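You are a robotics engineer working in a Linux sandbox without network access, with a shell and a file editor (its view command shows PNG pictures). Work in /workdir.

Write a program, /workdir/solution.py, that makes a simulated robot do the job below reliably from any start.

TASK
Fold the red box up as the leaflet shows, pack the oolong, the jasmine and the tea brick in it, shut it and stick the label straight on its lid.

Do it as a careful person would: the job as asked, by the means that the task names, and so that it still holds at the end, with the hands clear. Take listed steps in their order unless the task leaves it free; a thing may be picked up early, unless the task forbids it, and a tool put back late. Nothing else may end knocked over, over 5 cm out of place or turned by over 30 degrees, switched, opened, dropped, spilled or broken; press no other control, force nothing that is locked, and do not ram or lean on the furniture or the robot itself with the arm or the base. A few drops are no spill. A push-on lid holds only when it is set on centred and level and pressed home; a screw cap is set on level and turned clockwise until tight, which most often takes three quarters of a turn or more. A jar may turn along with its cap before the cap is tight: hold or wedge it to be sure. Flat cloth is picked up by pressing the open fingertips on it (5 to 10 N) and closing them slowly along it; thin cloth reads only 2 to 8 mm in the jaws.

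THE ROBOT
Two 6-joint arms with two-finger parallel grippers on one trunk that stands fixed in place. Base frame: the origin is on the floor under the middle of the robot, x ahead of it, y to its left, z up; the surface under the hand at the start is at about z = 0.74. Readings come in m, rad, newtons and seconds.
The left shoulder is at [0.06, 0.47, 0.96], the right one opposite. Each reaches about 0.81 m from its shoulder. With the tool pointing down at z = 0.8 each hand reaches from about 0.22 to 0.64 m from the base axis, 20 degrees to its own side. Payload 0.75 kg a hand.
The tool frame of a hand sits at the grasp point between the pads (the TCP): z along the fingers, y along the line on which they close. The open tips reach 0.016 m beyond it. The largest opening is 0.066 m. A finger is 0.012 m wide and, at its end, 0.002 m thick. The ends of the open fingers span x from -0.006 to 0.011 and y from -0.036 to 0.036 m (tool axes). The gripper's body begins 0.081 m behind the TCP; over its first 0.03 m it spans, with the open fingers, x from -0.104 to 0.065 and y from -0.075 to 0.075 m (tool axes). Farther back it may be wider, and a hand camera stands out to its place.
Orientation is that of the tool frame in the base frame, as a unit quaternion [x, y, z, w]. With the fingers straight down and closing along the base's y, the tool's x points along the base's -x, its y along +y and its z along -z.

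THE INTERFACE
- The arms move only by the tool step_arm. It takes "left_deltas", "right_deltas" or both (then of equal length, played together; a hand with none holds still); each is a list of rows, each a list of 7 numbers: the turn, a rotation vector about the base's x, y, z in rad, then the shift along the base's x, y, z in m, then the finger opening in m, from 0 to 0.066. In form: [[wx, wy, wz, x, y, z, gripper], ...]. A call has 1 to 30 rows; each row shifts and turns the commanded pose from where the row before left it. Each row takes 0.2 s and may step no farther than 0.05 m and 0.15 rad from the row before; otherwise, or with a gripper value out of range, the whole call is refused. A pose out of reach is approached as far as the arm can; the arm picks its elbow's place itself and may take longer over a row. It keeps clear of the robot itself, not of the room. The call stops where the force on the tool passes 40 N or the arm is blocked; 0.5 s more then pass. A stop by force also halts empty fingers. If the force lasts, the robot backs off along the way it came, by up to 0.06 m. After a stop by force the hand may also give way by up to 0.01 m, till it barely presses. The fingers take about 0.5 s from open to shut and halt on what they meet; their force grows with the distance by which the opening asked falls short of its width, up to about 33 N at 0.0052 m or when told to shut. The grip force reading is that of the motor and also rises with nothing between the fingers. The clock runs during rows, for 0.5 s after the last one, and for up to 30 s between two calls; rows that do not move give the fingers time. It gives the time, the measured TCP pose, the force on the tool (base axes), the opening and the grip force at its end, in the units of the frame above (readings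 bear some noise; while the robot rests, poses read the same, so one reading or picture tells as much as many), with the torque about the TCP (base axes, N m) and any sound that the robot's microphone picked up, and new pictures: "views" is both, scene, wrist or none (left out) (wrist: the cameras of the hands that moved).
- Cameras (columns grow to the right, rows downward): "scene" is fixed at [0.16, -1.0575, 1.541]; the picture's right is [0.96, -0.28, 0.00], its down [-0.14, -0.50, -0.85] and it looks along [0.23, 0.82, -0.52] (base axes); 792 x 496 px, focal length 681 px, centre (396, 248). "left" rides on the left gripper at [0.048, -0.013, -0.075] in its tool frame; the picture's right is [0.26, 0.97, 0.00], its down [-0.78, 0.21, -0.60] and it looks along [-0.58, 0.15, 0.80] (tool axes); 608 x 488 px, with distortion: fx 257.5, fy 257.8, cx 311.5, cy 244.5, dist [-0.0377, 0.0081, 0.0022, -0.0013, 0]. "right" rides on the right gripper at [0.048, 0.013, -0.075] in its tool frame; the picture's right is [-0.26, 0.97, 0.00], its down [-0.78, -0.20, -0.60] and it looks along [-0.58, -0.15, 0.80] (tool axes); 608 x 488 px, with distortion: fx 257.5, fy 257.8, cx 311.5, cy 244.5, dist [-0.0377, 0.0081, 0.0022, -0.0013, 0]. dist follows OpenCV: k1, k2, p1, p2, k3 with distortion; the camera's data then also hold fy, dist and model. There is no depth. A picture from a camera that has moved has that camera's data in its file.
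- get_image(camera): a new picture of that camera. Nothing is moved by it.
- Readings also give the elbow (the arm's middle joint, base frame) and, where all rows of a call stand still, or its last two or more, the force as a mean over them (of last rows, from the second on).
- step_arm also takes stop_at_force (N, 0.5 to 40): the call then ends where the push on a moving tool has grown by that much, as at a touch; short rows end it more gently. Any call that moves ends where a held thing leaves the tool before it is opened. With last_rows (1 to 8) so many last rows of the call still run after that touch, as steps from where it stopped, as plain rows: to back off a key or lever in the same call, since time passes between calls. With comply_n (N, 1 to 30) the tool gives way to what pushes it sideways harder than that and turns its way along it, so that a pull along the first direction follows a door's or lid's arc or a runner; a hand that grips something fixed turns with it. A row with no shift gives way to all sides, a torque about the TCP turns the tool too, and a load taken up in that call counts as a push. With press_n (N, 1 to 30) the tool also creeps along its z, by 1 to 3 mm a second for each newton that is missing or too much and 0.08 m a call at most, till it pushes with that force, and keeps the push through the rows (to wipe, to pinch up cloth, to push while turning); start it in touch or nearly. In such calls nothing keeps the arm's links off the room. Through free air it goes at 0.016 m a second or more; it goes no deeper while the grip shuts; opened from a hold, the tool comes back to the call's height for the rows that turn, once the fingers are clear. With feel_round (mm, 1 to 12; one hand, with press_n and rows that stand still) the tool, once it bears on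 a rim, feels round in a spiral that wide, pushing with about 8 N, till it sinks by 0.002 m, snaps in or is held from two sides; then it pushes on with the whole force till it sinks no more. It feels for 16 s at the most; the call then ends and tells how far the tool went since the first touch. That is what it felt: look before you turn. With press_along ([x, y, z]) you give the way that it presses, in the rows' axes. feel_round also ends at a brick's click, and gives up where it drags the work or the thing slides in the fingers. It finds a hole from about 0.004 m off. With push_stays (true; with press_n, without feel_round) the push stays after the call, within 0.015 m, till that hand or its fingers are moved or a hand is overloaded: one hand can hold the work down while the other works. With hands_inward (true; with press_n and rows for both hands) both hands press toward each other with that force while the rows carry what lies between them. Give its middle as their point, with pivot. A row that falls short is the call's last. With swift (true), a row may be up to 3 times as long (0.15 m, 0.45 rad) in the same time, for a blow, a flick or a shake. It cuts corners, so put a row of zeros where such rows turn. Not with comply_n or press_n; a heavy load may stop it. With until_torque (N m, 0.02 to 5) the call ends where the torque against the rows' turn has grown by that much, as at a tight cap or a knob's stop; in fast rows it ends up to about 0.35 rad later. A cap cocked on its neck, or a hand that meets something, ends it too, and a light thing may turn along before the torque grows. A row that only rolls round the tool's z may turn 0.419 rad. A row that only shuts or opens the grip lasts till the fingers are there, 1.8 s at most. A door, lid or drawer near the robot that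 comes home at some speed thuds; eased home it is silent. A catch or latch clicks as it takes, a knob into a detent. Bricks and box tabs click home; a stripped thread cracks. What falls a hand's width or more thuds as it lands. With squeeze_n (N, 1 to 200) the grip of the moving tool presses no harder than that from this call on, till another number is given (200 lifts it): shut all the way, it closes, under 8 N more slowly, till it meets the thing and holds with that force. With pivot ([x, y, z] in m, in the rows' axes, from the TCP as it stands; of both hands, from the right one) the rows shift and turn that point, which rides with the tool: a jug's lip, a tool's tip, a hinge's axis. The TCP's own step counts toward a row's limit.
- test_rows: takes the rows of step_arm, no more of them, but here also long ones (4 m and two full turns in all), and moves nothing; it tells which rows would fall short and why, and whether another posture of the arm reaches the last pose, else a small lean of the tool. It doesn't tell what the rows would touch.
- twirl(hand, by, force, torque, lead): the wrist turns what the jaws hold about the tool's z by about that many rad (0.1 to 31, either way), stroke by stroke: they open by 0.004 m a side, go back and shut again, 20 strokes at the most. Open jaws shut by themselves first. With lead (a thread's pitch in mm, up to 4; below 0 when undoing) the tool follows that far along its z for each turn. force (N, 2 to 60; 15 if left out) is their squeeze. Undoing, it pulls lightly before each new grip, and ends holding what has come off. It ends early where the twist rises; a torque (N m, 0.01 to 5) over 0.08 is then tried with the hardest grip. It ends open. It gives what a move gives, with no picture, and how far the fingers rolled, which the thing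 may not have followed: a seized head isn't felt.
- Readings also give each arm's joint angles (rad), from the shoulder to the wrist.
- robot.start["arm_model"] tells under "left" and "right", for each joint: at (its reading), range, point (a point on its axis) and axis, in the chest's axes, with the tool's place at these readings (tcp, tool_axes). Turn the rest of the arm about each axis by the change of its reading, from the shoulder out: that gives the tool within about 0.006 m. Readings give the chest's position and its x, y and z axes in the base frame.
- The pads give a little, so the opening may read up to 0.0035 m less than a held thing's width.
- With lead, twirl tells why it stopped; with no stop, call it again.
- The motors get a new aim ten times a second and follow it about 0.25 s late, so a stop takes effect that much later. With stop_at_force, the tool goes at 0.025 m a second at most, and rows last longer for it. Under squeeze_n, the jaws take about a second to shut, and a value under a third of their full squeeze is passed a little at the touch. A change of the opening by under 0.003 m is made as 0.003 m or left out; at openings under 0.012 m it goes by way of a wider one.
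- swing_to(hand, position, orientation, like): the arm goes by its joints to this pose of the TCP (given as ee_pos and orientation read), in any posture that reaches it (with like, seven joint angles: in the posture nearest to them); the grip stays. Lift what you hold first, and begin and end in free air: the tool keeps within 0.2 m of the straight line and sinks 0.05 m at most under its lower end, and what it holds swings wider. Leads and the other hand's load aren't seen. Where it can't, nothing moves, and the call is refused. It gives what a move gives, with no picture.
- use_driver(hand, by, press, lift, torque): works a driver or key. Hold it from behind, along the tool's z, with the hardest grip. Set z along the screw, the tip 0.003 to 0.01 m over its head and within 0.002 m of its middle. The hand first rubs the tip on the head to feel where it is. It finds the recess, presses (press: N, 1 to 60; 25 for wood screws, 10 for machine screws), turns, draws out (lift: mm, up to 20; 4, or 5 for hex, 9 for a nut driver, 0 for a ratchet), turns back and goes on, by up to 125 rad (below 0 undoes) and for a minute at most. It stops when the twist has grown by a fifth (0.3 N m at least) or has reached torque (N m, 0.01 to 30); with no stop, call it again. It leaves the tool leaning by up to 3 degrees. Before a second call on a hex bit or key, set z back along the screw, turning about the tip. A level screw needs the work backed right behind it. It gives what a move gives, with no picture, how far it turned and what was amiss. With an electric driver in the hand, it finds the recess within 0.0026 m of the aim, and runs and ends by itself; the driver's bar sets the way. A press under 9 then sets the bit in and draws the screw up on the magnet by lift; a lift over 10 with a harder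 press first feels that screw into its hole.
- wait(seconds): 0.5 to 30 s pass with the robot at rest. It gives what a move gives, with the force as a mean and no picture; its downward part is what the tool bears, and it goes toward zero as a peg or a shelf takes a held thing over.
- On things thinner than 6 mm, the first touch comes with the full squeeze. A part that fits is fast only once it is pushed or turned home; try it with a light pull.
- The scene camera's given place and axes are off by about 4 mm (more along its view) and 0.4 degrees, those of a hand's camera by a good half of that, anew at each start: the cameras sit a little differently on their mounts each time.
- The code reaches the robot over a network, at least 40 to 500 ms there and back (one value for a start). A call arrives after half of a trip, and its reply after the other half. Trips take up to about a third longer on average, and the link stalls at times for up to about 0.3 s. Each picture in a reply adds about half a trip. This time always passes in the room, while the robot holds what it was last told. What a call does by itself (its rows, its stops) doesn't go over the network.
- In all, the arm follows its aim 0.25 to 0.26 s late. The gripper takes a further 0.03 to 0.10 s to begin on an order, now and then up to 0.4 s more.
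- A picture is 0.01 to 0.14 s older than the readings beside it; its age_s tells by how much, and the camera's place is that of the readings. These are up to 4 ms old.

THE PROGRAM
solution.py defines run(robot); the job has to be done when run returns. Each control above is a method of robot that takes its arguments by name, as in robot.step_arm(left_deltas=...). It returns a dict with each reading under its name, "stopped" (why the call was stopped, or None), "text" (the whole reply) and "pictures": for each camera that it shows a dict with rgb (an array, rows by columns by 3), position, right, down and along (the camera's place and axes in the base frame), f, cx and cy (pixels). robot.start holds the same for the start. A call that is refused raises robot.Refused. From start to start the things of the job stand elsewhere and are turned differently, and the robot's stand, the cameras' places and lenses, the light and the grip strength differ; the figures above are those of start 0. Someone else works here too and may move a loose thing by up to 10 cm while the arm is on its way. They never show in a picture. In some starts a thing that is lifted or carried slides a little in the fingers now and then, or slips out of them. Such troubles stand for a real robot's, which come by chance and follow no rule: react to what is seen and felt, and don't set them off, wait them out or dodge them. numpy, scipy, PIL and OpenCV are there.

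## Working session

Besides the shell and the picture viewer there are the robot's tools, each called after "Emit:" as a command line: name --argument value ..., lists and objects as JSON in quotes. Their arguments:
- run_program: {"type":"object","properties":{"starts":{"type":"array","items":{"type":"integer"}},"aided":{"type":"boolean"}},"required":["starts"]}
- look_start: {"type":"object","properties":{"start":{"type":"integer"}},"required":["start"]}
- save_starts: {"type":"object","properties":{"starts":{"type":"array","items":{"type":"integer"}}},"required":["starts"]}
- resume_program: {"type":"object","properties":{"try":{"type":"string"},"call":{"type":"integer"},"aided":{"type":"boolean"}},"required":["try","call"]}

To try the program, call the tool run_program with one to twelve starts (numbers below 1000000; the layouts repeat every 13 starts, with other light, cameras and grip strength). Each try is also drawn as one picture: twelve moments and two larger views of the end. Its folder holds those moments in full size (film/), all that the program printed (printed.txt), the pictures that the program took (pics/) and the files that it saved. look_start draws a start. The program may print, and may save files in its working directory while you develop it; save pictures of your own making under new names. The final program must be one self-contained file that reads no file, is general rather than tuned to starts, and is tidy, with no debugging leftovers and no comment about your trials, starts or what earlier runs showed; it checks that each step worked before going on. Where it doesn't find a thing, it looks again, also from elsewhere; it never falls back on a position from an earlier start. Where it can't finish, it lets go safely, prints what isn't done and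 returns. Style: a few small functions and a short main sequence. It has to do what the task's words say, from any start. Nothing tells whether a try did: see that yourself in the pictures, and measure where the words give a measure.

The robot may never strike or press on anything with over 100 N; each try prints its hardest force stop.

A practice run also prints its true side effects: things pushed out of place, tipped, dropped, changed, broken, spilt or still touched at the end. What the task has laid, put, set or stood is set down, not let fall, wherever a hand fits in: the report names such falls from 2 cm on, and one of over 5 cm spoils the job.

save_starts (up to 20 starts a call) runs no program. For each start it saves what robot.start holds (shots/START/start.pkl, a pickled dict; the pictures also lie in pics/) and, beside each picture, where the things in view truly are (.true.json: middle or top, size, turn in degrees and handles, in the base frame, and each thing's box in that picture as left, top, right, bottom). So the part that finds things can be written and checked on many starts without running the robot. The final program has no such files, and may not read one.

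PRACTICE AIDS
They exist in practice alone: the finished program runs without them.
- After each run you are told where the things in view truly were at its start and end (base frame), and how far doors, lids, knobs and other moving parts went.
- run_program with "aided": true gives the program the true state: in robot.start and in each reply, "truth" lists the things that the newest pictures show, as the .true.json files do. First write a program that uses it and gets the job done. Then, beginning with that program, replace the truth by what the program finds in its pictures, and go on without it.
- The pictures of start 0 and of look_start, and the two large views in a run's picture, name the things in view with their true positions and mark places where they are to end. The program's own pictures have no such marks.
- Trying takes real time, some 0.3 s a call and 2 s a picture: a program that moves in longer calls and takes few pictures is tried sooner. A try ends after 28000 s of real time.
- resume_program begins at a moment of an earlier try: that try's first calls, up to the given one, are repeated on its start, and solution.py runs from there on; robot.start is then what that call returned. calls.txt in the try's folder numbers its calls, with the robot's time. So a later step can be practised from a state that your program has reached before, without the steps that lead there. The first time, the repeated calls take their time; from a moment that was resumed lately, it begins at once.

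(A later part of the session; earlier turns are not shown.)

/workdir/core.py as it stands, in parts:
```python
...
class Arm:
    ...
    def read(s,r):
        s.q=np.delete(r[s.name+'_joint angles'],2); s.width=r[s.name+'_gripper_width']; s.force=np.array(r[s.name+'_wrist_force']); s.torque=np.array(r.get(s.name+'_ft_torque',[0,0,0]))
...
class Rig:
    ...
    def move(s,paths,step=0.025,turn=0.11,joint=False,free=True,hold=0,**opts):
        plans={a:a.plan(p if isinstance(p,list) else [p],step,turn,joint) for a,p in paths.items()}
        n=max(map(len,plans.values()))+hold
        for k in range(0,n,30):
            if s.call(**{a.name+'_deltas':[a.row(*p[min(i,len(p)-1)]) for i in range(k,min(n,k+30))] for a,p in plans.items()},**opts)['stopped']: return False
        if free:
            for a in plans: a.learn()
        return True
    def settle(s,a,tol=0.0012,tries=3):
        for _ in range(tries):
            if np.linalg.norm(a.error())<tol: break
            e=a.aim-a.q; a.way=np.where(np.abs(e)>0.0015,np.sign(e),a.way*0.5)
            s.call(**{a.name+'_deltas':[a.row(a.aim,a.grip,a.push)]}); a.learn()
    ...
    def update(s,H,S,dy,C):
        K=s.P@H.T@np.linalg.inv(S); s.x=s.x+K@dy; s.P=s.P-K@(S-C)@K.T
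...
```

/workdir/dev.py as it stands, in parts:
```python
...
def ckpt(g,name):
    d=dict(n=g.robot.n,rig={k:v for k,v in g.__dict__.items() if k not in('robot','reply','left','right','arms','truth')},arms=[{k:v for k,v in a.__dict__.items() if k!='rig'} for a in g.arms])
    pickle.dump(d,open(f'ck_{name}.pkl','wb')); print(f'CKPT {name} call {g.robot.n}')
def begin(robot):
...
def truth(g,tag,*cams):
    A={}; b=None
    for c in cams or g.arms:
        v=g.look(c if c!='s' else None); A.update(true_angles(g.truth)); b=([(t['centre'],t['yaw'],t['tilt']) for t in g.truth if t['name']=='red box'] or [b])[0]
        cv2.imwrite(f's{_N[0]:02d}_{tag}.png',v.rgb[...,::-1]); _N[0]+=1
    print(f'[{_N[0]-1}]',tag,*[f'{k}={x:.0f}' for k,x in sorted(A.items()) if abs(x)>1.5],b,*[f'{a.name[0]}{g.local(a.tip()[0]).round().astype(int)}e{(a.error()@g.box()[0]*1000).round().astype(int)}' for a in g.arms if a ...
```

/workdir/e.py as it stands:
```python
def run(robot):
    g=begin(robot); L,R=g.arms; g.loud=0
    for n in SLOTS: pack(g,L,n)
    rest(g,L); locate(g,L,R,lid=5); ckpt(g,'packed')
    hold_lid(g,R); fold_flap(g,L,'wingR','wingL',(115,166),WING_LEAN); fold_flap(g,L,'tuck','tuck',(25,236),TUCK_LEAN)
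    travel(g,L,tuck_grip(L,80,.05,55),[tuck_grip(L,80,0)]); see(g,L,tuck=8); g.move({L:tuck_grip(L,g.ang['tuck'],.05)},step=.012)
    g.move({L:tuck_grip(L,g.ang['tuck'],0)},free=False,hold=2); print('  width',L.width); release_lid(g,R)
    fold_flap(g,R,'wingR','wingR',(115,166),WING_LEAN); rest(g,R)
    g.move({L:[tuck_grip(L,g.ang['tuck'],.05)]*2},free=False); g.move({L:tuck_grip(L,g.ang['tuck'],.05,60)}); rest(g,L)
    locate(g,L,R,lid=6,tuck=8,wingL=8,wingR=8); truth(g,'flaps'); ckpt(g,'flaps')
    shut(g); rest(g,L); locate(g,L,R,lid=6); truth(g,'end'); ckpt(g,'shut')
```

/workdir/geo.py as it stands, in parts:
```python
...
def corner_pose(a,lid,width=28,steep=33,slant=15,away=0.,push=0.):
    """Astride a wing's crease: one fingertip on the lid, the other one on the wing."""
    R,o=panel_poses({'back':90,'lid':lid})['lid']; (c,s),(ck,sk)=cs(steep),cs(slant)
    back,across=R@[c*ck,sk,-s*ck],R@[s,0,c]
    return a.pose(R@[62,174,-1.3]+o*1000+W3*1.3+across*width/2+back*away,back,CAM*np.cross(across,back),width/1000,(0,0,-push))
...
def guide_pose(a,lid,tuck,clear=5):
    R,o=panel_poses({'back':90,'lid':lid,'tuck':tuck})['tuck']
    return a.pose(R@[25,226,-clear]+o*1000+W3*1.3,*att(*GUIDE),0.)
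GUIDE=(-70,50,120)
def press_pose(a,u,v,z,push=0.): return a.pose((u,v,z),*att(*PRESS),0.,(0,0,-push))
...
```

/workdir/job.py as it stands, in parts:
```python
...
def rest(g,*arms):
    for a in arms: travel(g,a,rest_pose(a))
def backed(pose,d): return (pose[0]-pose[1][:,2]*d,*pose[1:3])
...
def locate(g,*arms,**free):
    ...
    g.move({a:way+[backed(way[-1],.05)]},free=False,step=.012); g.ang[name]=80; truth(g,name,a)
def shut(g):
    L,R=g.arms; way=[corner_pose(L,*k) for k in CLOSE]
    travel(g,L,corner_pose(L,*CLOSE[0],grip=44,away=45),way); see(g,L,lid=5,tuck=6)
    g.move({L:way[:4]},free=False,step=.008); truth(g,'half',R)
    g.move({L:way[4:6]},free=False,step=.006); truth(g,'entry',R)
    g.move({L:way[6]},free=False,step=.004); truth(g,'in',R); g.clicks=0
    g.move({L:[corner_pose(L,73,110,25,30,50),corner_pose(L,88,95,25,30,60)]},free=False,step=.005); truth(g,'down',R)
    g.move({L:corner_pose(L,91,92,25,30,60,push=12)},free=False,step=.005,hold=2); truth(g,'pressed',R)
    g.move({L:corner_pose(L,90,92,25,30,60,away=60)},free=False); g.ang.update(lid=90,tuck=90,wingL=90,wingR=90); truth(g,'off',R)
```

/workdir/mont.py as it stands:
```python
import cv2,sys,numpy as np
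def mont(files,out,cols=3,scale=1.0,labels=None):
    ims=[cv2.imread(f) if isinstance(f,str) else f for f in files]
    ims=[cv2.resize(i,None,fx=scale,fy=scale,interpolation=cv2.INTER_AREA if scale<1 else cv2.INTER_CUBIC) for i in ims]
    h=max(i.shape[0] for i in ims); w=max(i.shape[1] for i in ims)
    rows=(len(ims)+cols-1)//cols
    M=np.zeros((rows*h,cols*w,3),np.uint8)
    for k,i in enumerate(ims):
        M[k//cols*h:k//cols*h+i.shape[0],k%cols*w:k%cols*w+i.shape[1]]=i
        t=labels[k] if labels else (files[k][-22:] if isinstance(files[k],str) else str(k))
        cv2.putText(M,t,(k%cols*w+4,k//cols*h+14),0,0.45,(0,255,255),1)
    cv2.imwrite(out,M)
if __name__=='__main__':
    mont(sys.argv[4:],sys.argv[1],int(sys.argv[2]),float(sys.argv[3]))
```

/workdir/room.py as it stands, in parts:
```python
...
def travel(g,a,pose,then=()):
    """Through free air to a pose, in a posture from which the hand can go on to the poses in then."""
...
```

```bash
cd /workdir && cat vis.py room.py dev.py mk.sh pr.sh chk.py t.py
```

```text
# ---------------------------------------------------------------- the blank
CARD=0.0026
def _mirror(poly): return [(-u,v) for u,v in poly][::-1]
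def _sym(half): return half+_mirror(half)
def _flip(poly): return [(u,-v) for u,v in poly][::-1]
_EAR=[(90,54.5),(135,54.5),(138.5,58),(138.5,85),(114,100),(90,101)]
_SIDE={'outer':('base',93.3,[(93.3,-52.7),(144.3,-52.7),(144.3,52.7),(93.3,52.7)]),
       'top':('outer',144.3,[(144.3,-49.7),(151,-49.5),(151,49.5),(144.3,49.7)]),
       'inner':('top',151,[(151,-49.5),(201,-46.5),(201,46.5),(151,49.5)]),
       'bear':('back',90,_EAR),'fear':('front',90,_flip(_EAR)),
       'wing':('lid',82.5,[(82.5,105),(94,109.5),(108,121.5),(118,135),(126,150),(126,184),(82.5,198)])}
PANELS={'base':(None,None,None,_sym([(93.3,-51.5),(93.3,51.5)])),
        'front':('base',(0,-51.5),(-1,0,0),_sym([(0,-92),(7.8,-95.2),(11,-103),(90,-103),(90,-51.5)])),
        'back':('base',(0,51.5),(1,0,0),_sym([(90,51.5),(90,102.1)])),
        'lid':('back',(0,102.1),(1,0,0),_sym([(82.5,102.1),(82.5,202)])),
        'tuck':('lid',(0,202),(1,0,0),_sym([(78.5,202),(78.5,229.5),(76,239),(69,246.5),(58.5,249.5)]))}
for _n,(_p,_u,_poly) in _SIDE.items():
    for _s,_k in ((1,'R'),(-1,'L')):
        PANELS[_n+_k]=(_p+_k if _p in _SIDE else _p,(_s*_u,0),(0,-_s,0),_poly if _s>0 else _mirror(_poly))
def panel_poses(ang):
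    T={}
    for n,(par,piv,axis,_) in PANELS.items():
        if par is None: T[n]=(np.eye(3),np.zeros(3)); continue
        Rp,tp=T[par]; a=np.radians(ang.get(n,0.)); R=rx(a*axis[0]) if axis[0] else ry(a*axis[1]); c=np.array([*piv,0])/1000
        T[n]=(Rp@R,tp+Rp@(c-R@c))
    return T
def _samples(step=4.):
    S=[]
    for k,(n,(_,_,_,poly)) in enumerate(PANELS.items()):
        P=np.array(poly,float)
        for a,b in zip(P,np.roll(P,-1,0)):
            L=np.linalg.norm(b-a)
            if L<3: continue
            m=max(1,int(L/step)); t=(b-a)/L
            for f in (np.arange(m)+.5)/m: S.append([k,*((a+f*(b-a))/1000),*t])
    return np.array(S)
SAMPLES=_samples(); SK=SAMPLES[:,0].astype(int)
def model_points(ang):
    T=panel_poses(ang); Rs=np.array([T[n][0] for n in PANELS])[SK]; ts=np.array([T[n][1] for n in PANELS])[SK]
    return ts+np.einsum('nij,nj->ni',Rs[:,:,:2],SAMPLES[:,1:3]),np.einsum('nij,nj->ni',Rs[:,:,:2],SAMPLES[:,3:5]),Rs[:,:,2]
class View:
    def __init__(s,pic):
        s.rgb=np.asarray(pic['rgb']); s.p=np.array(pic['position'],float)
        U,_,Vt=np.linalg.svd(np.array([pic['right'],pic['down'],pic['along']]).T); s.R=U@Vt
        s.f=np.array([pic['f'],pic.get('fy',pic['f'])]); s.c=np.array([pic['cx'],pic['cy']])-0.5; s.dist=pic.get('dist',[0]*5)
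        s.h,s.w=s.rgb.shape[:2]
        im=cv2.GaussianBlur(s.rgb.astype(np.float32),(0,0),0.8); s.im=im
        r,g,b=np.moveaxis(im+6,2,0)
        s.redness=np.log(r/g)-0.35*np.log(g/b)
        s.bright=im.max(2); s.hidden=np.zeros((s.h,s.w),np.uint8)
    def classify(s):
        kind=np.where(s.redness>0.43,1.,np.where(s.bright>70,-1.,0.))*(s.bright>42)*(s.hidden==0)
        s.kind=cv2.resize(kind.astype(np.float32),(s.w//4,s.h//4),interpolation=cv2.INTER_AREA)
    def pix(s,Q):
        z=np.maximum(Q[...,2],0.005); x=Q[...,0]/z; y=Q[...,1]/z; k1,k2,p1,p2,_=s.dist
        r=np.minimum(x*x+y*y,4.); g=1+k1*r+k2*r*r
        cx,cy=np.clip(x,-2,2),np.clip(y,-2,2)
        return np.stack([x*g+2*p1*cx*cy+p2*(r+2*cx*cx),y*g+p1*(r+2*cy*cy)+2*p2*cx*cy],-1)*s.f+s.c
    def project(s,P): return s.pix((np.asarray(P)-s.p)@s.R)
    def rays(s,px):
        px=np.asarray(px,float).reshape(-1,2); t=(px-s.c)/s.f; x=t.copy()
        for _ in range(6): x+=t-(s.pix(np.c_[x,np.ones(len(x))])-s.c)/s.f
        return np.c_[x,np.ones(len(x))]@s.R.T
    def on_plane(s,px,z):
        d=s.rays(px); return s.p+d*((z-s.p[2])/d[:,2])[:,None]
def sample(img,px):
    return cv2.remap(img,px[...,0].astype(np.float32),px[...,1].astype(np.float32),cv2.INTER_LINEAR,borderMode=cv2.BORDER_REPLICATE)
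def silhouette(view,Q,N):
    m=np.zeros((view.h,view.w),np.uint8)
    for side in (-1,0,1):
        q=Q+side*N*CARD/2; px=np.clip(view.pix(q)*8,-1e5,1e5).astype(np.int32)
        for k in range(len(PANELS)):
            a=px[(SK==k)&(q[:,2]>0.01)]
            if len(a)>2: cv2.fillPoly(m,[a],1,shift=3)
    return m
def edge_matches(view,A,o,ang,reach):
    P,T,N=model_points(ang); Q,T,N=P@A.T+o,T@A.T,N@A.T
    px=view.pix(Q); t=view.pix(Q+T*1e-3)-px; t/=np.linalg.norm(t,axis=1)[:,None]+1e-9
    n=np.c_[t[:,1],-t[:,0]]
    n*=-np.sign(((view.pix(Q+np.cross(N,T)*1e-3)-px)*n).sum(1))[:,None]
    side=np.sign(((view.pix(Q+N*1e-3)-px)*n).sum(1))
    px=view.pix(Q+side[:,None]*N*CARD/2)
    i=np.flatnonzero((Q[:,2]>0.02)&(px>3).all(1)&(px<[view.w-4,view.h-4]).all(1))
    if len(i): i=i[sample(silhouette(view,Q,N).astype(np.float32),px[i,None]+n[i,None]*np.array([2.2,3.5,5.])[:,None]).max(1)<0.3]
    if len(i)==0: return i,side[i],n[i],px[i]
    d=np.arange(-reach-4,reach+4.1,1.); line=px[i,None]+n[i,None]*d[:,None]
    red=sample(view.redness,line)
    lit=(sample(view.bright,line)>42)&(sample(view.hidden,line)==0)&(line>0).all(2)&(line<[view.w-1,view.h-1]).all(2)
    a,b=red[:,:-8],red[:,8:]; slope=np.maximum(red[:,3:-5]-red[:,5:-3],0)
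    good=(np.maximum(a,red[:,2:-6])>0.5)&(np.minimum(b,red[:,6:-2])<0.36)&(a>0.36)&lit[:,:-8]&lit[:,8:]
    score=np.where(good,slope/(1+(d[4:-4]/reach)**2),0)
    j=score.argmax(1); found=score.max(1)>0.04
    w=np.where(np.abs(np.arange(score.shape[1])-j[:,None])<=2,slope**2,0)+1e-12
    off=(w*d[4:-4]).sum(1)/w.sum(1)
    i,off=i[found],off[found]
    return i,side[i],n[i],px[i]+n[i]*off[:,None]
def fit_box(view,A0,o0,S,ang,free):
    """Box pose in the camera's axes and the free fold angles, from the red outline."""
    names=list(free); x=np.zeros(6+len(names)); prior=np.zeros((len(x),len(x)))
    prior[:6,:6]=np.linalg.inv(S); prior[6:,6:]=np.diag([free[n]**-2. for n in names]); eps=np.r_[[1e-5]*6,[1e-3]*len(names)]
    def state(x):
        D=expm(x[:3])
        return D@A0,D@o0+x[3:6],{**ang,**{n:ang.get(n,0)+x[6+k] for k,n in enumerate(names)}}
    for reach in (36,28,20,14,10,7,5,4,3):
        i,side,n,tgt=edge_matches(view,*state(x),reach)
        if len(i)<12: return None
        def res(x):
            A,o,a=state(x); P,_,N=model_points(a)
            return ((view.pix((P[i]+side[:,None]*N[i]*CARD/2)@A.T+o)-tgt)*n).sum(1)
        r0=res(x); J=np.stack([(res(x+d)-r0)/e for e,d in zip(eps,np.diag(eps))],1); dx=np.zeros(len(x))
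        for it in range(5):
            c=max(0.8,reach/(2+it)); w=1/(1+((r0+J@dx)/c)**2)**2/(c*c*8)
            H=J.T@(J*w[:,None])+prior; dx=-np.linalg.solve(H,J.T@(w*r0)+prior@x)
        x=x+dx; r=r0+J@dx
    A,o,a=state(x); cov=np.linalg.inv(H)
    return dict(A=A,o=o,ang=a,n=int((np.abs(r)<1.5).sum()),rms=float(np.sqrt(np.mean(np.minimum(r*r,4)))),cov=cov,x=x,sd={n:cov[6+k,6+k]**.5 for k,n in enumerate(names)})
def _corners(poly,step=20.):
    P=np.array(poly,float)
    return np.vstack([np.linspace(a,b,int(np.linalg.norm(b-a)/step)+1,endpoint=False) for a,b in zip(P,np.roll(P,-1,0))])/1000
CORNERS={n:_corners(p[3]) for n,p in PANELS.items()}
def cover(view,A,o,poses):
    """The box as this view would show it, at a quarter of the picture's size."""
    m=np.zeros(view.kind.shape,np.uint8)
    Q=np.vstack([CORNERS[n]@R[:,:2].T+t for n,(R,t) in poses.items()])@A.T+o
    px=np.clip((view.pix(Q)-1.5)*2,-1e5,1e5).astype(np.int32); k=0
    for C in CORNERS.values():
        a=px[k:k+len(C)][Q[k:k+len(C),2]>0.01]; k+=len(C)
        if len(a)>2: cv2.fillPoly(m,[a],1,shift=3)
    return m
# ---------------------------------------------------------------- keeping clear
def grid(lo,hi,step):
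    return np.stack(np.meshgrid(*[np.linspace(a,b,int((b-a)/step)+2 if b>a else 1) for a,b in zip(lo,hi)],indexing='ij'),-1).reshape(-1,len(lo))
def _sheet(poly):
    P=np.array(poly,np.float32); inner=[p for p in grid(P.min(0),P.max(0),16) if cv2.pointPolygonTest(P,tuple(map(float,p)),True)>4]
    return np.vstack([_corners(poly,8.),np.reshape(inner,(-1,2))/1000])
SHEETS={n:_sheet(p[3]) for n,p in PANELS.items()}
CUBE=grid((-1,-1,-1),(1,1,1),3)
def hand_parts(side,width):
    """Middles and half sizes of the blocks that enclose a hand, in its tool axes; the fingers come last."""
    h=width*500
    B=[(-22,22,-75,75,-105,-81),(-28,28,-32,32,-215,-105),(-104,-22,-22,22,-135,-84),(22,65,-13*side-14,-13*side+14,-98,-70)]
    for x0,x1,t,z0,z1 in ((-20,20,34,-81,-55),(-16,17,26,-55,-30),(-12,15,17,-30,-9),(-7,12,10,-9,6),(-3,10,4,6,16)):
        B+=[(x0,x1,h,h+t,z0,z1),(x0,x1,-h-t,-h,z0,z1)]
    B=np.reshape(B,(-1,3,2))/1000
    return B.mean(2),np.ptp(B,axis=2)/2
def hand_points(a,q,width):
    p,R=a.tool(q); mid,half=hand_parts(a.side,width)
    return p+np.vstack([m+grid(-h,h,.022) for m,h in zip(mid,half)])@R.T
def box_points(g,ang,skip=()):
    Rb,tb=g.box()
    P=[SHEETS[n]@R[:,:2].T+t for n,(R,t) in panel_poses(ang).items() if n not in skip and (R[2,2]<.999 or t[2]>.002)]
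    return np.vstack([np.zeros((0,3)),*P])@Rb.T+tb
def gaps(a,q,width,points):
    """How far each block of the hand stays from the points, the table and the robot's own platform."""
    p,R=a.tool(q); mid,half=hand_parts(a.side,width)
    L=(points-p)@R; L=L[(np.abs(L+[.02,0,.1])<[.15,.14,.18]).all(1)]
    C=p+(mid[:,None]+half[:,None]*CUBE)@R.T
    d=np.minimum(C[...,2]-TABLE,np.maximum(C[...,0]-.17,C[...,2]-.84)).min(1)
    if len(L): d=np.minimum(d,np.linalg.norm(np.maximum(np.abs(L[:,None]-mid)-half,0),axis=2).min(0))
    return np.minimum(d,.06)
def obstacles(g,a):
    b=g.other(a)
    return np.vstack([box_points(g,g.ang),hand_points(b,b.q,b.width),*g.fixed.values()])
def flipped(q): return np.r_[q[:3],wrap(q[3]+np.pi),-q[4],wrap(q[5]+np.pi)]
def turns_over(qa,qb): return qa[4]*qb[4]<0 or (min(abs(qa[4]),abs(qb[4]))<.25 and abs(qa[3]-qb[3])>.5)
def route(g,a,goal,width):
    """The shortest chain of joint moves to goal, by way of raised poses, that keeps clear of everything."""
    points=obstacles(g,a); width=max(width,a.grip)
    def gap(q):
        d=gaps(a,q,width,points).min(); p=a.tip(q)[0]
        return min(d,p[2]-TABLE-.03,np.linalg.norm(points-p,axis=1).min()-a.load) if a.load else d
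    nodes=[a.aim,goal]
    for q in (a.aim,goal):
        p,R=a.tip(q); home=unit([.06-p[0],.47*a.side-p[1],0])
        nodes+=[a.solve(p+d,R,q) for d in (UP*.05,UP*.12,-R[:,2]*.07,UP*.08+home*.08,UP*.16+home*.12)]
    nodes+=[np.array([q0,-.1,1.5,0,q4,0]) for q0 in (.4,.8) for q4 in (1.2,.5,-.5)]
    nodes+=[np.r_[.6,-.1,1.4,q[3:]] for q in (a.aim,goal)]
    nodes=[q for q in nodes if q is not None]; room=[gap(q) for q in nodes]
    def free(i,j):
        qa,qb=nodes[i],nodes[j]; n=int(np.abs(qb-qa)@[30,30,20,10,12,6])+2
        want=.04 if turns_over(qa,qb) else .022
        return all(gap(qa+(qb-qa)*k/n)>min(want,room[i]+.002*k,room[j]+.002*(n-k))-.004 for k in range(1,n))
    N=np.array(nodes); cost=np.abs(N[:,None]-N)@[3,3,2,1,1,.5]+.3
    cost[:,[k>1 and d<.022 for k,d in enumerate(room)]]=np.inf; known=set()
    while True:
        length,before=dijkstra(np.where(np.isfinite(cost),cost,0),indices=0,return_predecessors=True)
        if np.isinf(length[1]): raise Failed(f'the {a.name} hand finds no free way')
        chain=[1]
        while chain[0]: chain.insert(0,before[chain[0]])
        for step in zip(chain,chain[1:]):
            if step not in known and not free(*step): cost[step]=np.inf; break
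            known.add(step)
        else: return [nodes[k] for k in chain[1:]]
def travel(g,a,pose,then=()):
    """Through free air to a pose, in a posture from which the hand can go on to the poses in then."""
    goal=a.posture([pose,*then]); width=a.grip if pose[2] is None else pose[2]; way=[]
    def run():
        if way and not g.move({a:[(*a.tip(q),width,np.zeros(3),q) for q in way]},step=.045,turn=.14,joint=True): raise Failed(f'the {a.name} hand met something on its way')
        way.clear()
    for q in route(g,a,goal,width):
        if turns_over(way[-1] if way else a.aim,q): run(); a.swing(q)
        else: way.append(q)
    if not way and abs(a.grip-width)>.002: way.append(goal)
    run()
def ease(qs):
    """Degrees that the joints keep from their limits, a straight elbow and a straight wrist."""
    d=np.degrees(qs)
    return min(d[:,2].min()-40,np.abs(d[:,4]).min()-10,(np.degrees(HI)-d)[:,[1,2,4]].min()*1.5,(d-np.degrees(LO))[:,4].min()*1.5,172-np.abs(d[:,[3,5]]).max())
def merit(a,poses,points):
    """The least margin, in mm or degrees, with which the hand can go through the poses."""
    options=a.postures(poses)
    if not options: return -50.
    qs=max(options,key=ease); q=qs[0]; least=ease(qs)
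    for pose in poses:
        q=a.solve(*pose[:2],q); d=gaps(a,q,pose[2] or 0,points)*1000
        least=min(least,d[:4].min()-4,d[4:-4].min()+8,d[-4:].min()+14)
    return least
NAMES={'front wall':'front','back wall':'back','lid':'lid','tuck flap':'tuck'}
for _w,_k in (('left','L'),('right','R')):
    NAMES.update({f'{_w} front ear':'fear'+_k,f'{_w} back ear':'bear'+_k,f'{_w} outer wall':'outer'+_k,f'{_w} wall top':'top'+_k,f'{_w} inner wall':'inner'+_k,f'{_w} lid wing':'wing'+_k})
def true_angles(T): return {NAMES[t['name'][8:]]:t['now'] for t in T or [] if 'now' in t}
def true_box(T):
    b=[t for t in T or [] if t['name']=='red box']
    return np.array([*b[0]['centre'][:2],np.radians(b[0]['yaw'])]) if b else None
_N=[0]
def overlay(view,A,o,ang):
    im=view.rgb[...,::-1].copy(); Q=model_points(ang)[0]@A.T+o
    for p,z in zip(view.pix(Q),Q[:,2]):
        if z>0.01 and np.abs(p).max()<5000: cv2.circle(im,tuple(np.round(p).astype(int).tolist()),0,(255,255,0),-1)
    return im
def snap(g,tag,arm=None,save=True):
    v=g.look(arm); A=true_angles(g.truth); b=[t for t in g.truth or [] if t['name']=='red box']
    print(f'[{_N[0]}] {tag}:',' '.join(f'{k}={a:.0f}' for k,a in sorted(A.items()) if abs(a)>1.5),(b[0]['centre'],b[0]['yaw'],b[0]['tilt']) if b else '',
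          ' '.join(f'{a.name[0]}{g.local(a.tip()[0]).round().astype(int)}e{(a.error()@g.box()[0]*1000).round().astype(int)}' for a in g.arms if a.tip()[0][2]<0.95))
    if save: cv2.imwrite(f's{_N[0]:02d}_{tag}.png',v.rgb[...,::-1]); _N[0]+=1
    return v
def calibrate(g):
    L,R=g.arms
    for a in g.arms: g.fit_fingers(g.look(a,g.robot.start['pictures'][a.name]))
    for k,(x,y,z,fw,inw,roll) in enumerate([(.30,.14,.92,0,.1,.3),(.36,.13,.86,.2,.5,1.5),(.24,.13,.85,.6,.1,.5),(.40,.15,.86,-.4,.4,1.3),(.34,.2,.85,.1,.9,2.2)]):
        c=g.at(0,0)
        g.move({a:(np.array([x+c[0]-.36,y*a.side+c[1],z]),frame([fw,-a.side*inw,-1],[-np.cos(roll),a.side*np.sin(roll),0])) for a in g.arms},step=.04,joint=True)
        for a in g.arms:
            v=g.look(a); f=g.track(v); None
    f=g.track(g.look())

class Counter:
    def __init__(s,robot): s._r=robot; s.n=0; s.start=robot.start; s.Refused=robot.Refused
    def __getattr__(s,k):
        f=getattr(s._r,k)
        def call(**a):
            s.n+=1; return f(**a)
        return call
def ckpt(g,name):
    d=dict(n=g.robot.n,rig={k:v for k,v in g.__dict__.items() if k not in('robot','reply','left','right','arms','truth')},arms=[{k:v for k,v in a.__dict__.items() if k!='rig'} for a in g.arms])
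    pickle.dump(d,open(f'ck_{name}.pkl','wb')); print(f'CKPT {name} call {g.robot.n}')
def begin(robot):
    g=Rig.__new__(Rig); robot=Counter(robot)
    if RESUME:
        d=pickle.loads(RESUME); g.__dict__.update(d['rig']); g.robot=robot; g.reply=robot.start; robot.n=d['n']
        g.left,g.right=g.arms=tuple(Arm.__new__(Arm) for _ in range(2))
        for a,s in zip(g.arms,d['arms']): a.__dict__.update(s); a.rig=g
        return g
    g.__init__(robot)
    g.x[36:]=true_box(robot.start['truth']); g.P[36:,36:]=np.diag([.001,.001,.01])**2
    calibrate(g); true_things(g); ckpt(g,'cal')
    return g
SIZE={'oolong':(.046,.046,.036),'jasmine':(.046,.046,.036),'tea brick':(.076,.032,.022)}
def block(xy,yaw,lo,hi): return grid(lo,hi,.015)@rz(yaw).T+[xy[0],xy[1],TABLE]
def put_down(g,name,xy,yaw):
    g.things[name]=np.r_[xy[:2],yaw]; l,w,h=SIZE[name]; g.fixed[name]=block(xy,yaw,(-l/2,-w/2,h/2),(l/2,w/2,h))
def true_things(g):
    g.things={}
    for t in g.robot.start['truth']:
        if t['name'] in SIZE: put_down(g,t['name'],t['centre'],np.radians(t['yaw']))
        if t['name']=='label':
            g.label=np.r_[t['centre'][:2],np.radians(t['yaw'])]
            g.fixed['dispenser']=np.vstack([block(t['centre'],np.radians(t['yaw']),(-.055,.015,.02),(.055,.15,.085)),block(t['centre'],np.radians(t['yaw']),(-.037,-.023,.075),(.037,.023,.075))])
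def truth(g,tag,*cams):
    A={}; b=None
    for c in cams or g.arms:
        v=g.look(c if c!='s' else None); A.update(true_angles(g.truth)); b=([(t['centre'],t['yaw'],t['tilt']) for t in g.truth if t['name']=='red box'] or [b])[0]
        cv2.imwrite(f's{_N[0]:02d}_{tag}.png',v.rgb[...,::-1]); _N[0]+=1
    print(f'[{_N[0]-1}]',tag,*[f'{k}={x:.0f}' for k,x in sorted(A.items()) if abs(x)>1.5],b,*[f'{a.name[0]}{g.local(a.tip()[0]).round().astype(int)}e{(a.error()@g.box()[0]*1000).round().astype(int)}' for a in g.arms if a.tip()[0][2]<0.86]); return A
# mk.sh X.py [checkpoint.pkl]
cat core.py vis.py room.py dev.py geo.py job.py > solution.py
python3 -c "
import sys,pickle
f=sys.argv[1] if len(sys.argv)>1 else None
print('RESUME='+(repr(open(f,'rb').read()) if f else 'None'))
if f: print('resume at call',pickle.load(open(f,'rb'))['n'],file=sys.stderr)" $2 >> solution.py
cat $1 >> solution.py
# pr.sh run : printed.txt without the settled panels
sed -E 's/(back|front)=(8[6-9]|9[0-2]) //g;s/[bf]ear[LR]=(8[5-9]|9.) //g;s/inner[LR]=8[5-7] //g;s/outer[LR]=(89|90) //g;s/top[LR]=9[2-4] //g' runs/$1*/printed.txt | cut -c1-${2:-170}
for _f in ('core','vis','room','dev','geo','job'): exec(open(f'/workdir/{_f}.py').read())
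PART=['rail','motor','d405','cam']+[f'f{k}{s}' for k in (4,3,2,1,0) for s in '+-']
class Fake:
    start={s+k:v for s in('left','right') for k,v in(('_joint angles',[.9,.2,0,1.3,0,1.6,.9]),('_gripper_width',.066),('_wrist_force',[0,0,0]))}
def rig(cx=.38,cy=0,yaw=-90):
    g=Rig(Fake); g.x[36:]=[cx,cy,np.radians(yaw)]; return g
def joints(qs):
    d=np.degrees(qs)
    return min(d[:,2].min()-42,np.abs(d[:,4]).min()-12,(np.degrees(HI)-d)[:,[1,2,4]].min()*1.5,(d-np.degrees(LO))[:,4].min()*1.5,170-np.abs(d[:,[3,5]]).max())
def assess(g,a,way,extra=None,show=False,fing=8,floor=0):
    """way: list of (pose,ang,skip). Returns the worst margin (mm or deg)."""
    opts=a.postures([w[0] for w in way])
    if not opts:
        if show: print('NO WAY',[None if (q:=a.solve(*w[0][:2])) is None else np.degrees(q).round().astype(int).tolist() for w in way])
        return -60-10*sum(a.solve(*w[0][:2]) is None for w in way)
    qs=max(opts,key=joints); m=joints(qs); q=qs[0]; soft=[m]
    for pose,ang,skip in way:
        q=min(qs,key=lambda k:np.linalg.norm(a.tip(k)[0]-pose[0])+np.abs(a.tip(k)[1]-pose[1]).sum()*.1) if show else a.solve(*pose[:2],q)
        w=pose[2] or 0; E=np.zeros((0,3)) if extra is None else extra
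        d=gaps(a,q,w,np.vstack([box_points(g,ang,skip),E]))*1000; d[4:]+=fing; d[-4:]+=fing
        if skip: d[:4]=np.minimum(d[:4],gaps(a,q,w,box_points(g,ang))[:4]*1000)
        p,R=a.tool(q); mid,half=hand_parts(a.side,w); low=((p+(mid[:4,None]+half[:4,None]*CUBE)@R.T)[...,2].min()-TABLE)*1000
        soft+=[d.min(),low-floor]
        if show: print(' ',{k:round(v) for k,v in ang.items() if k in show},np.degrees(q).round().astype(int),'low %d'%low,*[f'{PART[k]}:{d[k]:.0f}' for k in np.argsort(d)[:3] if d[k]<30])
    if show: print('  joints',round(m))
    soft=np.array(soft); return -3*np.log(np.exp(-soft/3).sum())
def optimise(fun,x0,sd,n=250,seed=0):
    r=np.random.default_rng(seed); x=np.array(x0,float); b=fun(x); sd=np.array(sd,float)
    for k in range(n):
        y=x+sd*r.normal(size=len(x))*(1-.85*k/n)*(r.random(len(x))<.45); c=fun(y)
        if c>b: x,b=y,c
    return round(b,1),x.round()
def depth(a,q,width,points):
    """Signed gap (mm) of each block of the hand to the points."""
    p,R=a.tool(q); mid,half=hand_parts(a.side,width); L=(points-p)@R
    if not len(L): return np.full(len(mid),60.)
    D=np.abs(L[:,None]-mid)-half
    d=np.linalg.norm(np.maximum(D,0),axis=2)
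    return np.minimum(d.min(0)*1000,60)-1.5*np.sqrt((d==0).sum(0))
def clear(g,a,pose,ang,skip=(),extra={},show=False,fing=4,q=None):
    """Soft least margin of one pose; returns (margin,q)."""
    o=a.postures([pose])
    if not o: return -80.,None
    q=max(o,key=joints)[0]; w=pose[2] or 0; Rb,tb=g.box(); T=panel_poses(ang)
    obs={n:(SHEETS[n]@R[:,:2].T+t)@Rb.T+tb for n,(R,t) in T.items() if n not in skip and n!='base'}; obs.update(extra)
    rows=[(joints(q[None]),'joints')]; f=np.r_[[0]*4,[fing]*6,[fing*2]*4]
    for n,P in obs.items():
        d=depth(a,q,w,P)+f; k=d.argmin(); rows.append((d[k],n+'/'+PART[k]))
    d=gaps(a,q,w,np.zeros((0,3)))*1000; d[4:]+=20; rows.append((d.min()-3,'floor/'+PART[d.argmin()]))
    rows.sort()
    if show: print('  ',a.name[0],np.degrees(q).round().astype(int),*[f'{n}:{d:.0f}' for d,n in rows[:4]])
    return softmin([r[0] for r in rows]),q
def softmin(v,k=2.5): v=np.array(v,float); m=v.min(); return m-k*np.log(np.exp(-(v-m)/k).sum())
exec(open('chk.py').read())
import sys
BOX=dict(front=89,back=90,fearL=89,fearR=89,bearL=89,bearR=89,outerL=90,outerR=90,topL=90,topR=90,innerL=90,innerR=90)
def path(g,a,poses,angs,skip,extra={},show=False,graze=None):
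    o=a.postures(poses)
    if not o: return -60-5*sum(a.solve(*p[:2]) is None for p in poses)
    qs=max(o,key=joints); m=[joints(qs)]; q=qs[0]; Rb,tb=g.box()
    for p,ang in zip(poses,angs):
        q=min(qs,key=lambda k:np.abs(fk(a.side,k)[1]-p[1]).sum()+np.linalg.norm(fk(a.side,k)[0]-p[0])*3) if show else a.solve(*p[:2],q)
        T=panel_poses(ang); rows=[]
        obs={n:(SHEETS[n]@R[:,:2].T+t)@Rb.T+tb for n,(R,t) in T.items() if n[:4] not in('base','fear','bear','inne')}; obs.update(extra)
        for n,P in obs.items():
            d=depth(a,q,p[2] or 0,P)+np.r_[[0]*4,[4]*6,[8]*4]
            if n in skip: d[-4:]=60; d[4:]+=10
            k=d.argmin(); rows.append((d[k],n+'/'+PART[k]))
        d=gaps(a,q,p[2] or 0,np.zeros((0,3)))*1000; d[4:]+=20; rows.append((d.min()-3,'floor/'+PART[d.argmin()]))
        rows.sort(); m.append(softmin([r[0] for r in rows]))
        if show: print('  ',a.name[0],np.degrees(q).round().astype(int),*[f'{n}:{d:.0f}' for d,n in rows[:3]])
    if show: print('   joints',round(m[0]))
    return softmin(m)
TH=(-20,20,60,100,146)
def tuckgrip(a,x): 
    back,_=att(x[0],x[1],0); n=np.array([0,np.cos(np.radians(80)),np.sin(np.radians(80))]); back=unit(back-n*(back@n)*.6)
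    return a.pose((x[2],24,156),back,np.cross(back,n)*x[3],0.)
def wingL(x,show=False):
    g=rig(.38,.03); L,R=g.arms; H={'hand':hand_points(R,R.posture([lid_pose(R,0,z=100)]),0)}
    return path(g,L,flap_poses(L,'wingR',(115,166),TH,np.reshape(x,(2,3))),[{**BOX,'wingL':t} for t in TH],['wingL'],H,show)
def tuck(x,show=False):
    g=rig(.38,.03); L,R=g.arms; H={'hand':hand_points(R,R.posture([lid_pose(R,0,z=100)]),0)}
    return path(g,L,flap_poses(L,'tuck',(25,236),TH,np.reshape(x,(2,3))),[{**BOX,'wingL':85,'tuck':t} for t in TH],['tuck'],H,show)
def wingR(x,show=False):
    g=rig(.38,.03); L,R=g.arms; p=tuckgrip(L,[*x[6:9],SG]); ang={**BOX,'wingL':85,'tuck':80}
    m=path(g,L,[(p[0]-p[1][:,2]*.05,p[1],.05),(*p[:2],.05)],[ang]*2,['tuck'],{},show)
    if m<-55: return m-50
    H={'hand':hand_points(L,L.posture([p]),0)}
    return softmin([m,path(g,R,flap_poses(R,'wingR',(115,166),TH,np.reshape(x[:6],(2,3))),[{**ang,'wingR':t} for t in TH],['wingR'],H,show)])
if __name__=='__main__':
  if sys.argv[1]=='0':
    for f,x0 in ((wingL,[10,55,90,-30,55,90]),(wingL,[10,55,180,-30,55,180]),(tuck,[20,30,60,-50,35,120])):
        r=optimise(f,x0,[15,10,25]*2,n=130); print(f.__name__,r); f(r[1],True)
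  else:
    for SG in (1,-1):
        r=optimise(wingR,[10,55,180,-30,55,180,-50,75,45],[15,10,25]*2+[12,6,8],n=130); print('wingR',SG,r); wingR(r[1],True)
```

```bash
cd /workdir; ls runs/050_start7 runs/050_start7/film; cat base.py; ls start0/pics
```

```text
runs/050_start7:
calls.txt
ck_flaps.pkl
ck_packed.pkl
ck_shut.pkl
film
film.png
o393.png
o439l.png
o439r.png
o475.png
o501l.png
o501r.png
o505.png
o520l.png
o520r.png
pics
printed.txt
s00_over.png
s01_set.png
s02_over.png
s03_set.png
s04_over.png
s05_set.png
s06_wingL.png
s07_wingL.png
s08_tuck.png
s09_tuck.png
s10_wingR.png
s11_wingR.png
s12_flaps.png
s13_flaps.png
s14_half.png
s15_entry.png
s16_in.png
s17_down.png
s18_pressed.png
s19_off.png
s20_end.png
s21_end.png
solution.py

runs/050_start7/film:
00_752s.png
01_794s.png
02_794s.png
03_840s.png
04_840s.png
05_886s.png
06_886s.png
07_933s.png
08_933s.png
09_984s.png
10_984s.png
11_986s.png
import numpy as np, time, pickle, cv2
from scipy.spatial.transform import Rotation as Rot
np.set_printoptions(precision=4,suppress=True,linewidth=200)
def rot(axis,a):
    return Rot.from_rotvec(np.asarray(axis,float)/np.linalg.norm(axis)*a).as_matrix()
def rx(a): c,s=np.cos(a),np.sin(a); return np.array([[1,0,0],[0,c,-s],[0,s,c]])
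def ry(a): c,s=np.cos(a),np.sin(a); return np.array([[c,0,s],[0,1,0],[-s,0,c]])
def rz(a): c,s=np.cos(a),np.sin(a); return np.array([[c,-s,0],[s,c,0],[0,0,1]])
def wrap(a): return (a+np.pi)%(2*np.pi)-np.pi
def unit(v): v=np.asarray(v,float); return v/np.linalg.norm(v)
L1,L2,L3,BEND=np.hypot(0.06,0.3),0.3,0.1997,np.arctan2(0.06,0.3)
TOOL=np.array([[0,0,1.],[0,1,0],[-1,0,0]])
LO=np.array([-3.05,-1.81,0.035,-3.05,-1.83,-3.05]); HI=np.array([3.05,1.22,3.1,3.05,2.19,3.05])
def fk(side,q):
    R=rz(-side*q[0])@ry(q[1]); p=np.array([0.06,0.47*side,0.96])+R@np.array([0.06,0,0.3])
    R=R@ry(q[2]-np.pi/2); p=p+R[:,0]*L2
    R=R@rx(-side*q[3])@ry(q[4])@rx(-side*q[5]); p=p+R[:,0]*L3
    return p,R@TOOL
def ik(side,p,R,near=None):
    w=p-R[:,2]*L3-np.array([0.06,0.47*side,0.96])
    r=np.hypot(w[0],w[1]); d=np.hypot(r,w[2])
    c=(d*d-L1*L1-L2*L2)/(2*L1*L2)
    if c>0.9999: return None
    e=np.arccos(c)
    q0=-side*np.arctan2(w[1],w[0]); q1=np.arctan2(r,w[2])-np.arctan2(L2*np.sin(e),L1+L2*c)-BEND; q2=e+BEND
    M=(rz(-side*q0)@ry(q1+q2-np.pi/2)).T@R@TOOL.T
    b=np.arccos(np.clip(M[0,0],-1,1)); a=np.arctan2(M[1,0],-M[2,0]); g=np.arctan2(M[0,1],M[0,2])
    sols=[np.array([q0,q1,q2,-side*a,b,-side*g]),np.array([q0,q1,q2,wrap(-side*a+np.pi),-b,wrap(-side*g+np.pi)])]
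    if near is None: return sols[0]
    return min(sols,key=lambda q:np.abs(wrap(q-near)).sum())
def frame(z,x):
    z=unit(z); x=np.array(x,float); x=unit(x-z*(x@z))
    return np.c_[x,np.cross(z,x),z]
def framey(z,y):
    z=unit(z); y=np.array(y,float); y=unit(y-z*(y@z))
    return np.c_[np.cross(y,z),y,z]
000_left.json
000_left.png
000_right.json
000_right.png
000_scene.json
000_scene.png
```

```bash
cd /workdir && python3 mont.py v/a.png 3 0.75 runs/050_start7/s12_flaps.png runs/050_start7/s13_flaps.png runs/050_start7/film/10_984s.png && cat t2.py
```

```text
exec(open('t.py').read().split("if __name__")[0])
g=rig(.38,.03); L,R=g.arms
def A(l,t=78,w=100): return {**BOX,'wingL':w,'wingR':w,'lid':l,'tuck':t}
ways=[(0,45),(0,28),(25,28),(52,28),(54,56,60,25),(70,56,60,15),(90,56,60,0)]
for CAM in (1,-1):
    path(g,R,[corner_pose(R,*k) for k in ways],[A(k[0]) for k in ways],['lid','wingL','wingR'],show=True)
CAM=1
def f(x,show=False):
    global GUIDE; GUIDE=x
    H={'hand':np.vstack([hand_points(R,R.posture([corner_pose(R,*k)]),.056) for k in ways[4:6]])}; W=[(54,70),(54,116),(70,112)]
    return path(g,L,[guide_pose(L,*k) for k in W],[A(*k,88) for k in W],['tuck'],H,show)
for x0 in ([-70,50,120],[-70,50,40]):
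    r=optimise(f,x0,[12,8,25],n=50); print(r); f(r[1],True)
H={'hand':hand_points(R,R.posture([corner_pose(R,*ways[-1])]),.056)}
for PRESS in ((-30,12,60),(-30,25,0),(-30,25,-60),(-10,30,90),(-10,30,0)):
    print(PRESS); path(g,L,[press_pose(L,5,-38,54)],[A(90,90,90)],['lid','tuck','front'],H,True)
```

View /workdir/v/a.png

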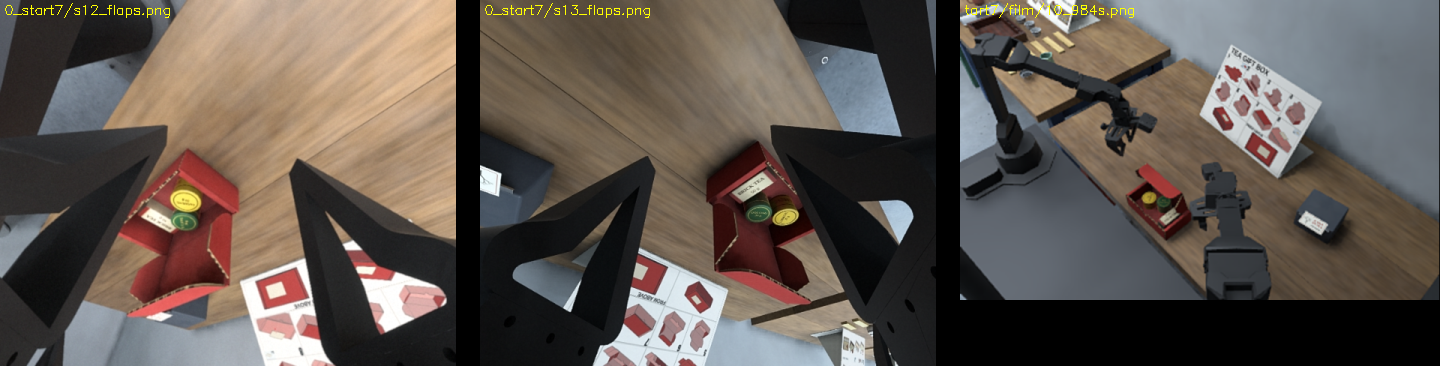

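```bash
cd /workdir && python3 - <<'E'
import re
s=open('geo.py').read().replace("GUIDE=(-70,50,120)","GUIDE=(-91,48,92)"); open('geo.py','w').write(s)
s=open('job.py').read(); s=s[:s.index('def shut(g):')]
s+='''def shut(g):
    L,R=g.arms; lid=g.ang.get('lid',0)
    for a in g.arms: travel(g,a,corner_pose(a,lid,45,away=50),[corner_pose(a,k) for k in (0,25,52)])
    g.move({a:corner_pose(a,lid,45) for a in g.arms},step=.012)
    for a in g.arms: g.settle(a)
    truth(g,'astride')
    g.move({a:corner_pose(a,lid) for a in g.arms},free=False,hold=1); truth(g,'pinched')
    g.move({a:corner_pose(a,25) for a in g.arms},free=False,step=.008); truth(g,'25')
    g.move({a:corner_pose(a,52) for a in g.arms},free=False,step=.008); truth(g,'52')
    g.move({R:corner_pose(R,54,56,60,25)},free=False,step=.008); truth(g,'turned',L)
    g.move({L:[corner_pose(L,52,45),corner_pose(L,52,45,away=60)]},free=False,step=.012); g.ang.update(lid=54,wingL=88,wingR=88); truth(g,'off')
    way=[guide_pose(L,*k) for k in ((54,60),(54,90),(54,116),(70,112))]
    travel(g,L,way[0],way); truth(g,'guide')
    g.move({L:way[1:3]},free=False,step=.006); truth(g,'bent')
    g.move({L:way[3],R:corner_pose(R,70,56,60,15)},free=False,step=.003); truth(g,'entered'); g.clicks=0
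    g.move({L:backed(way[3],.05)},free=False,step=.012)
    g.move({R:corner_pose(R,90,56,60,0)},free=False,step=.004); truth(g,'down'); g.ang.update(lid=88,tuck=90)
    travel(g,L,press_pose(L,5,-38,100),[press_pose(L,5,-38,54)]); g.move({L:press_pose(L,5,-38,60)},step=.012)
    g.move({L:press_pose(L,5,-38,54,12)},free=False,step=.004,hold=2); truth(g,'pressed')
    g.move({R:corner_pose(R,90,56,60,0,away=60)},free=False); g.move({L:press_pose(L,5,-38,110)},free=False); g.ang.update(lid=90,tuck=90,wingL=90,wingR=90); truth(g,'free')
'''
open('job.py','w').write(s)
open('e.py','w').write('''def run(robot):
    g=begin(robot); L,R=g.arms; g.loud=0
    shut(g); rest(g,L,R); locate(g,L,R,lid=6); truth(g,'end'); ckpt(g,'shut')
''')
E
sh mk.sh e.py runs/050_start7/ck_flaps.pkl
```

```text
resume at call 503
```

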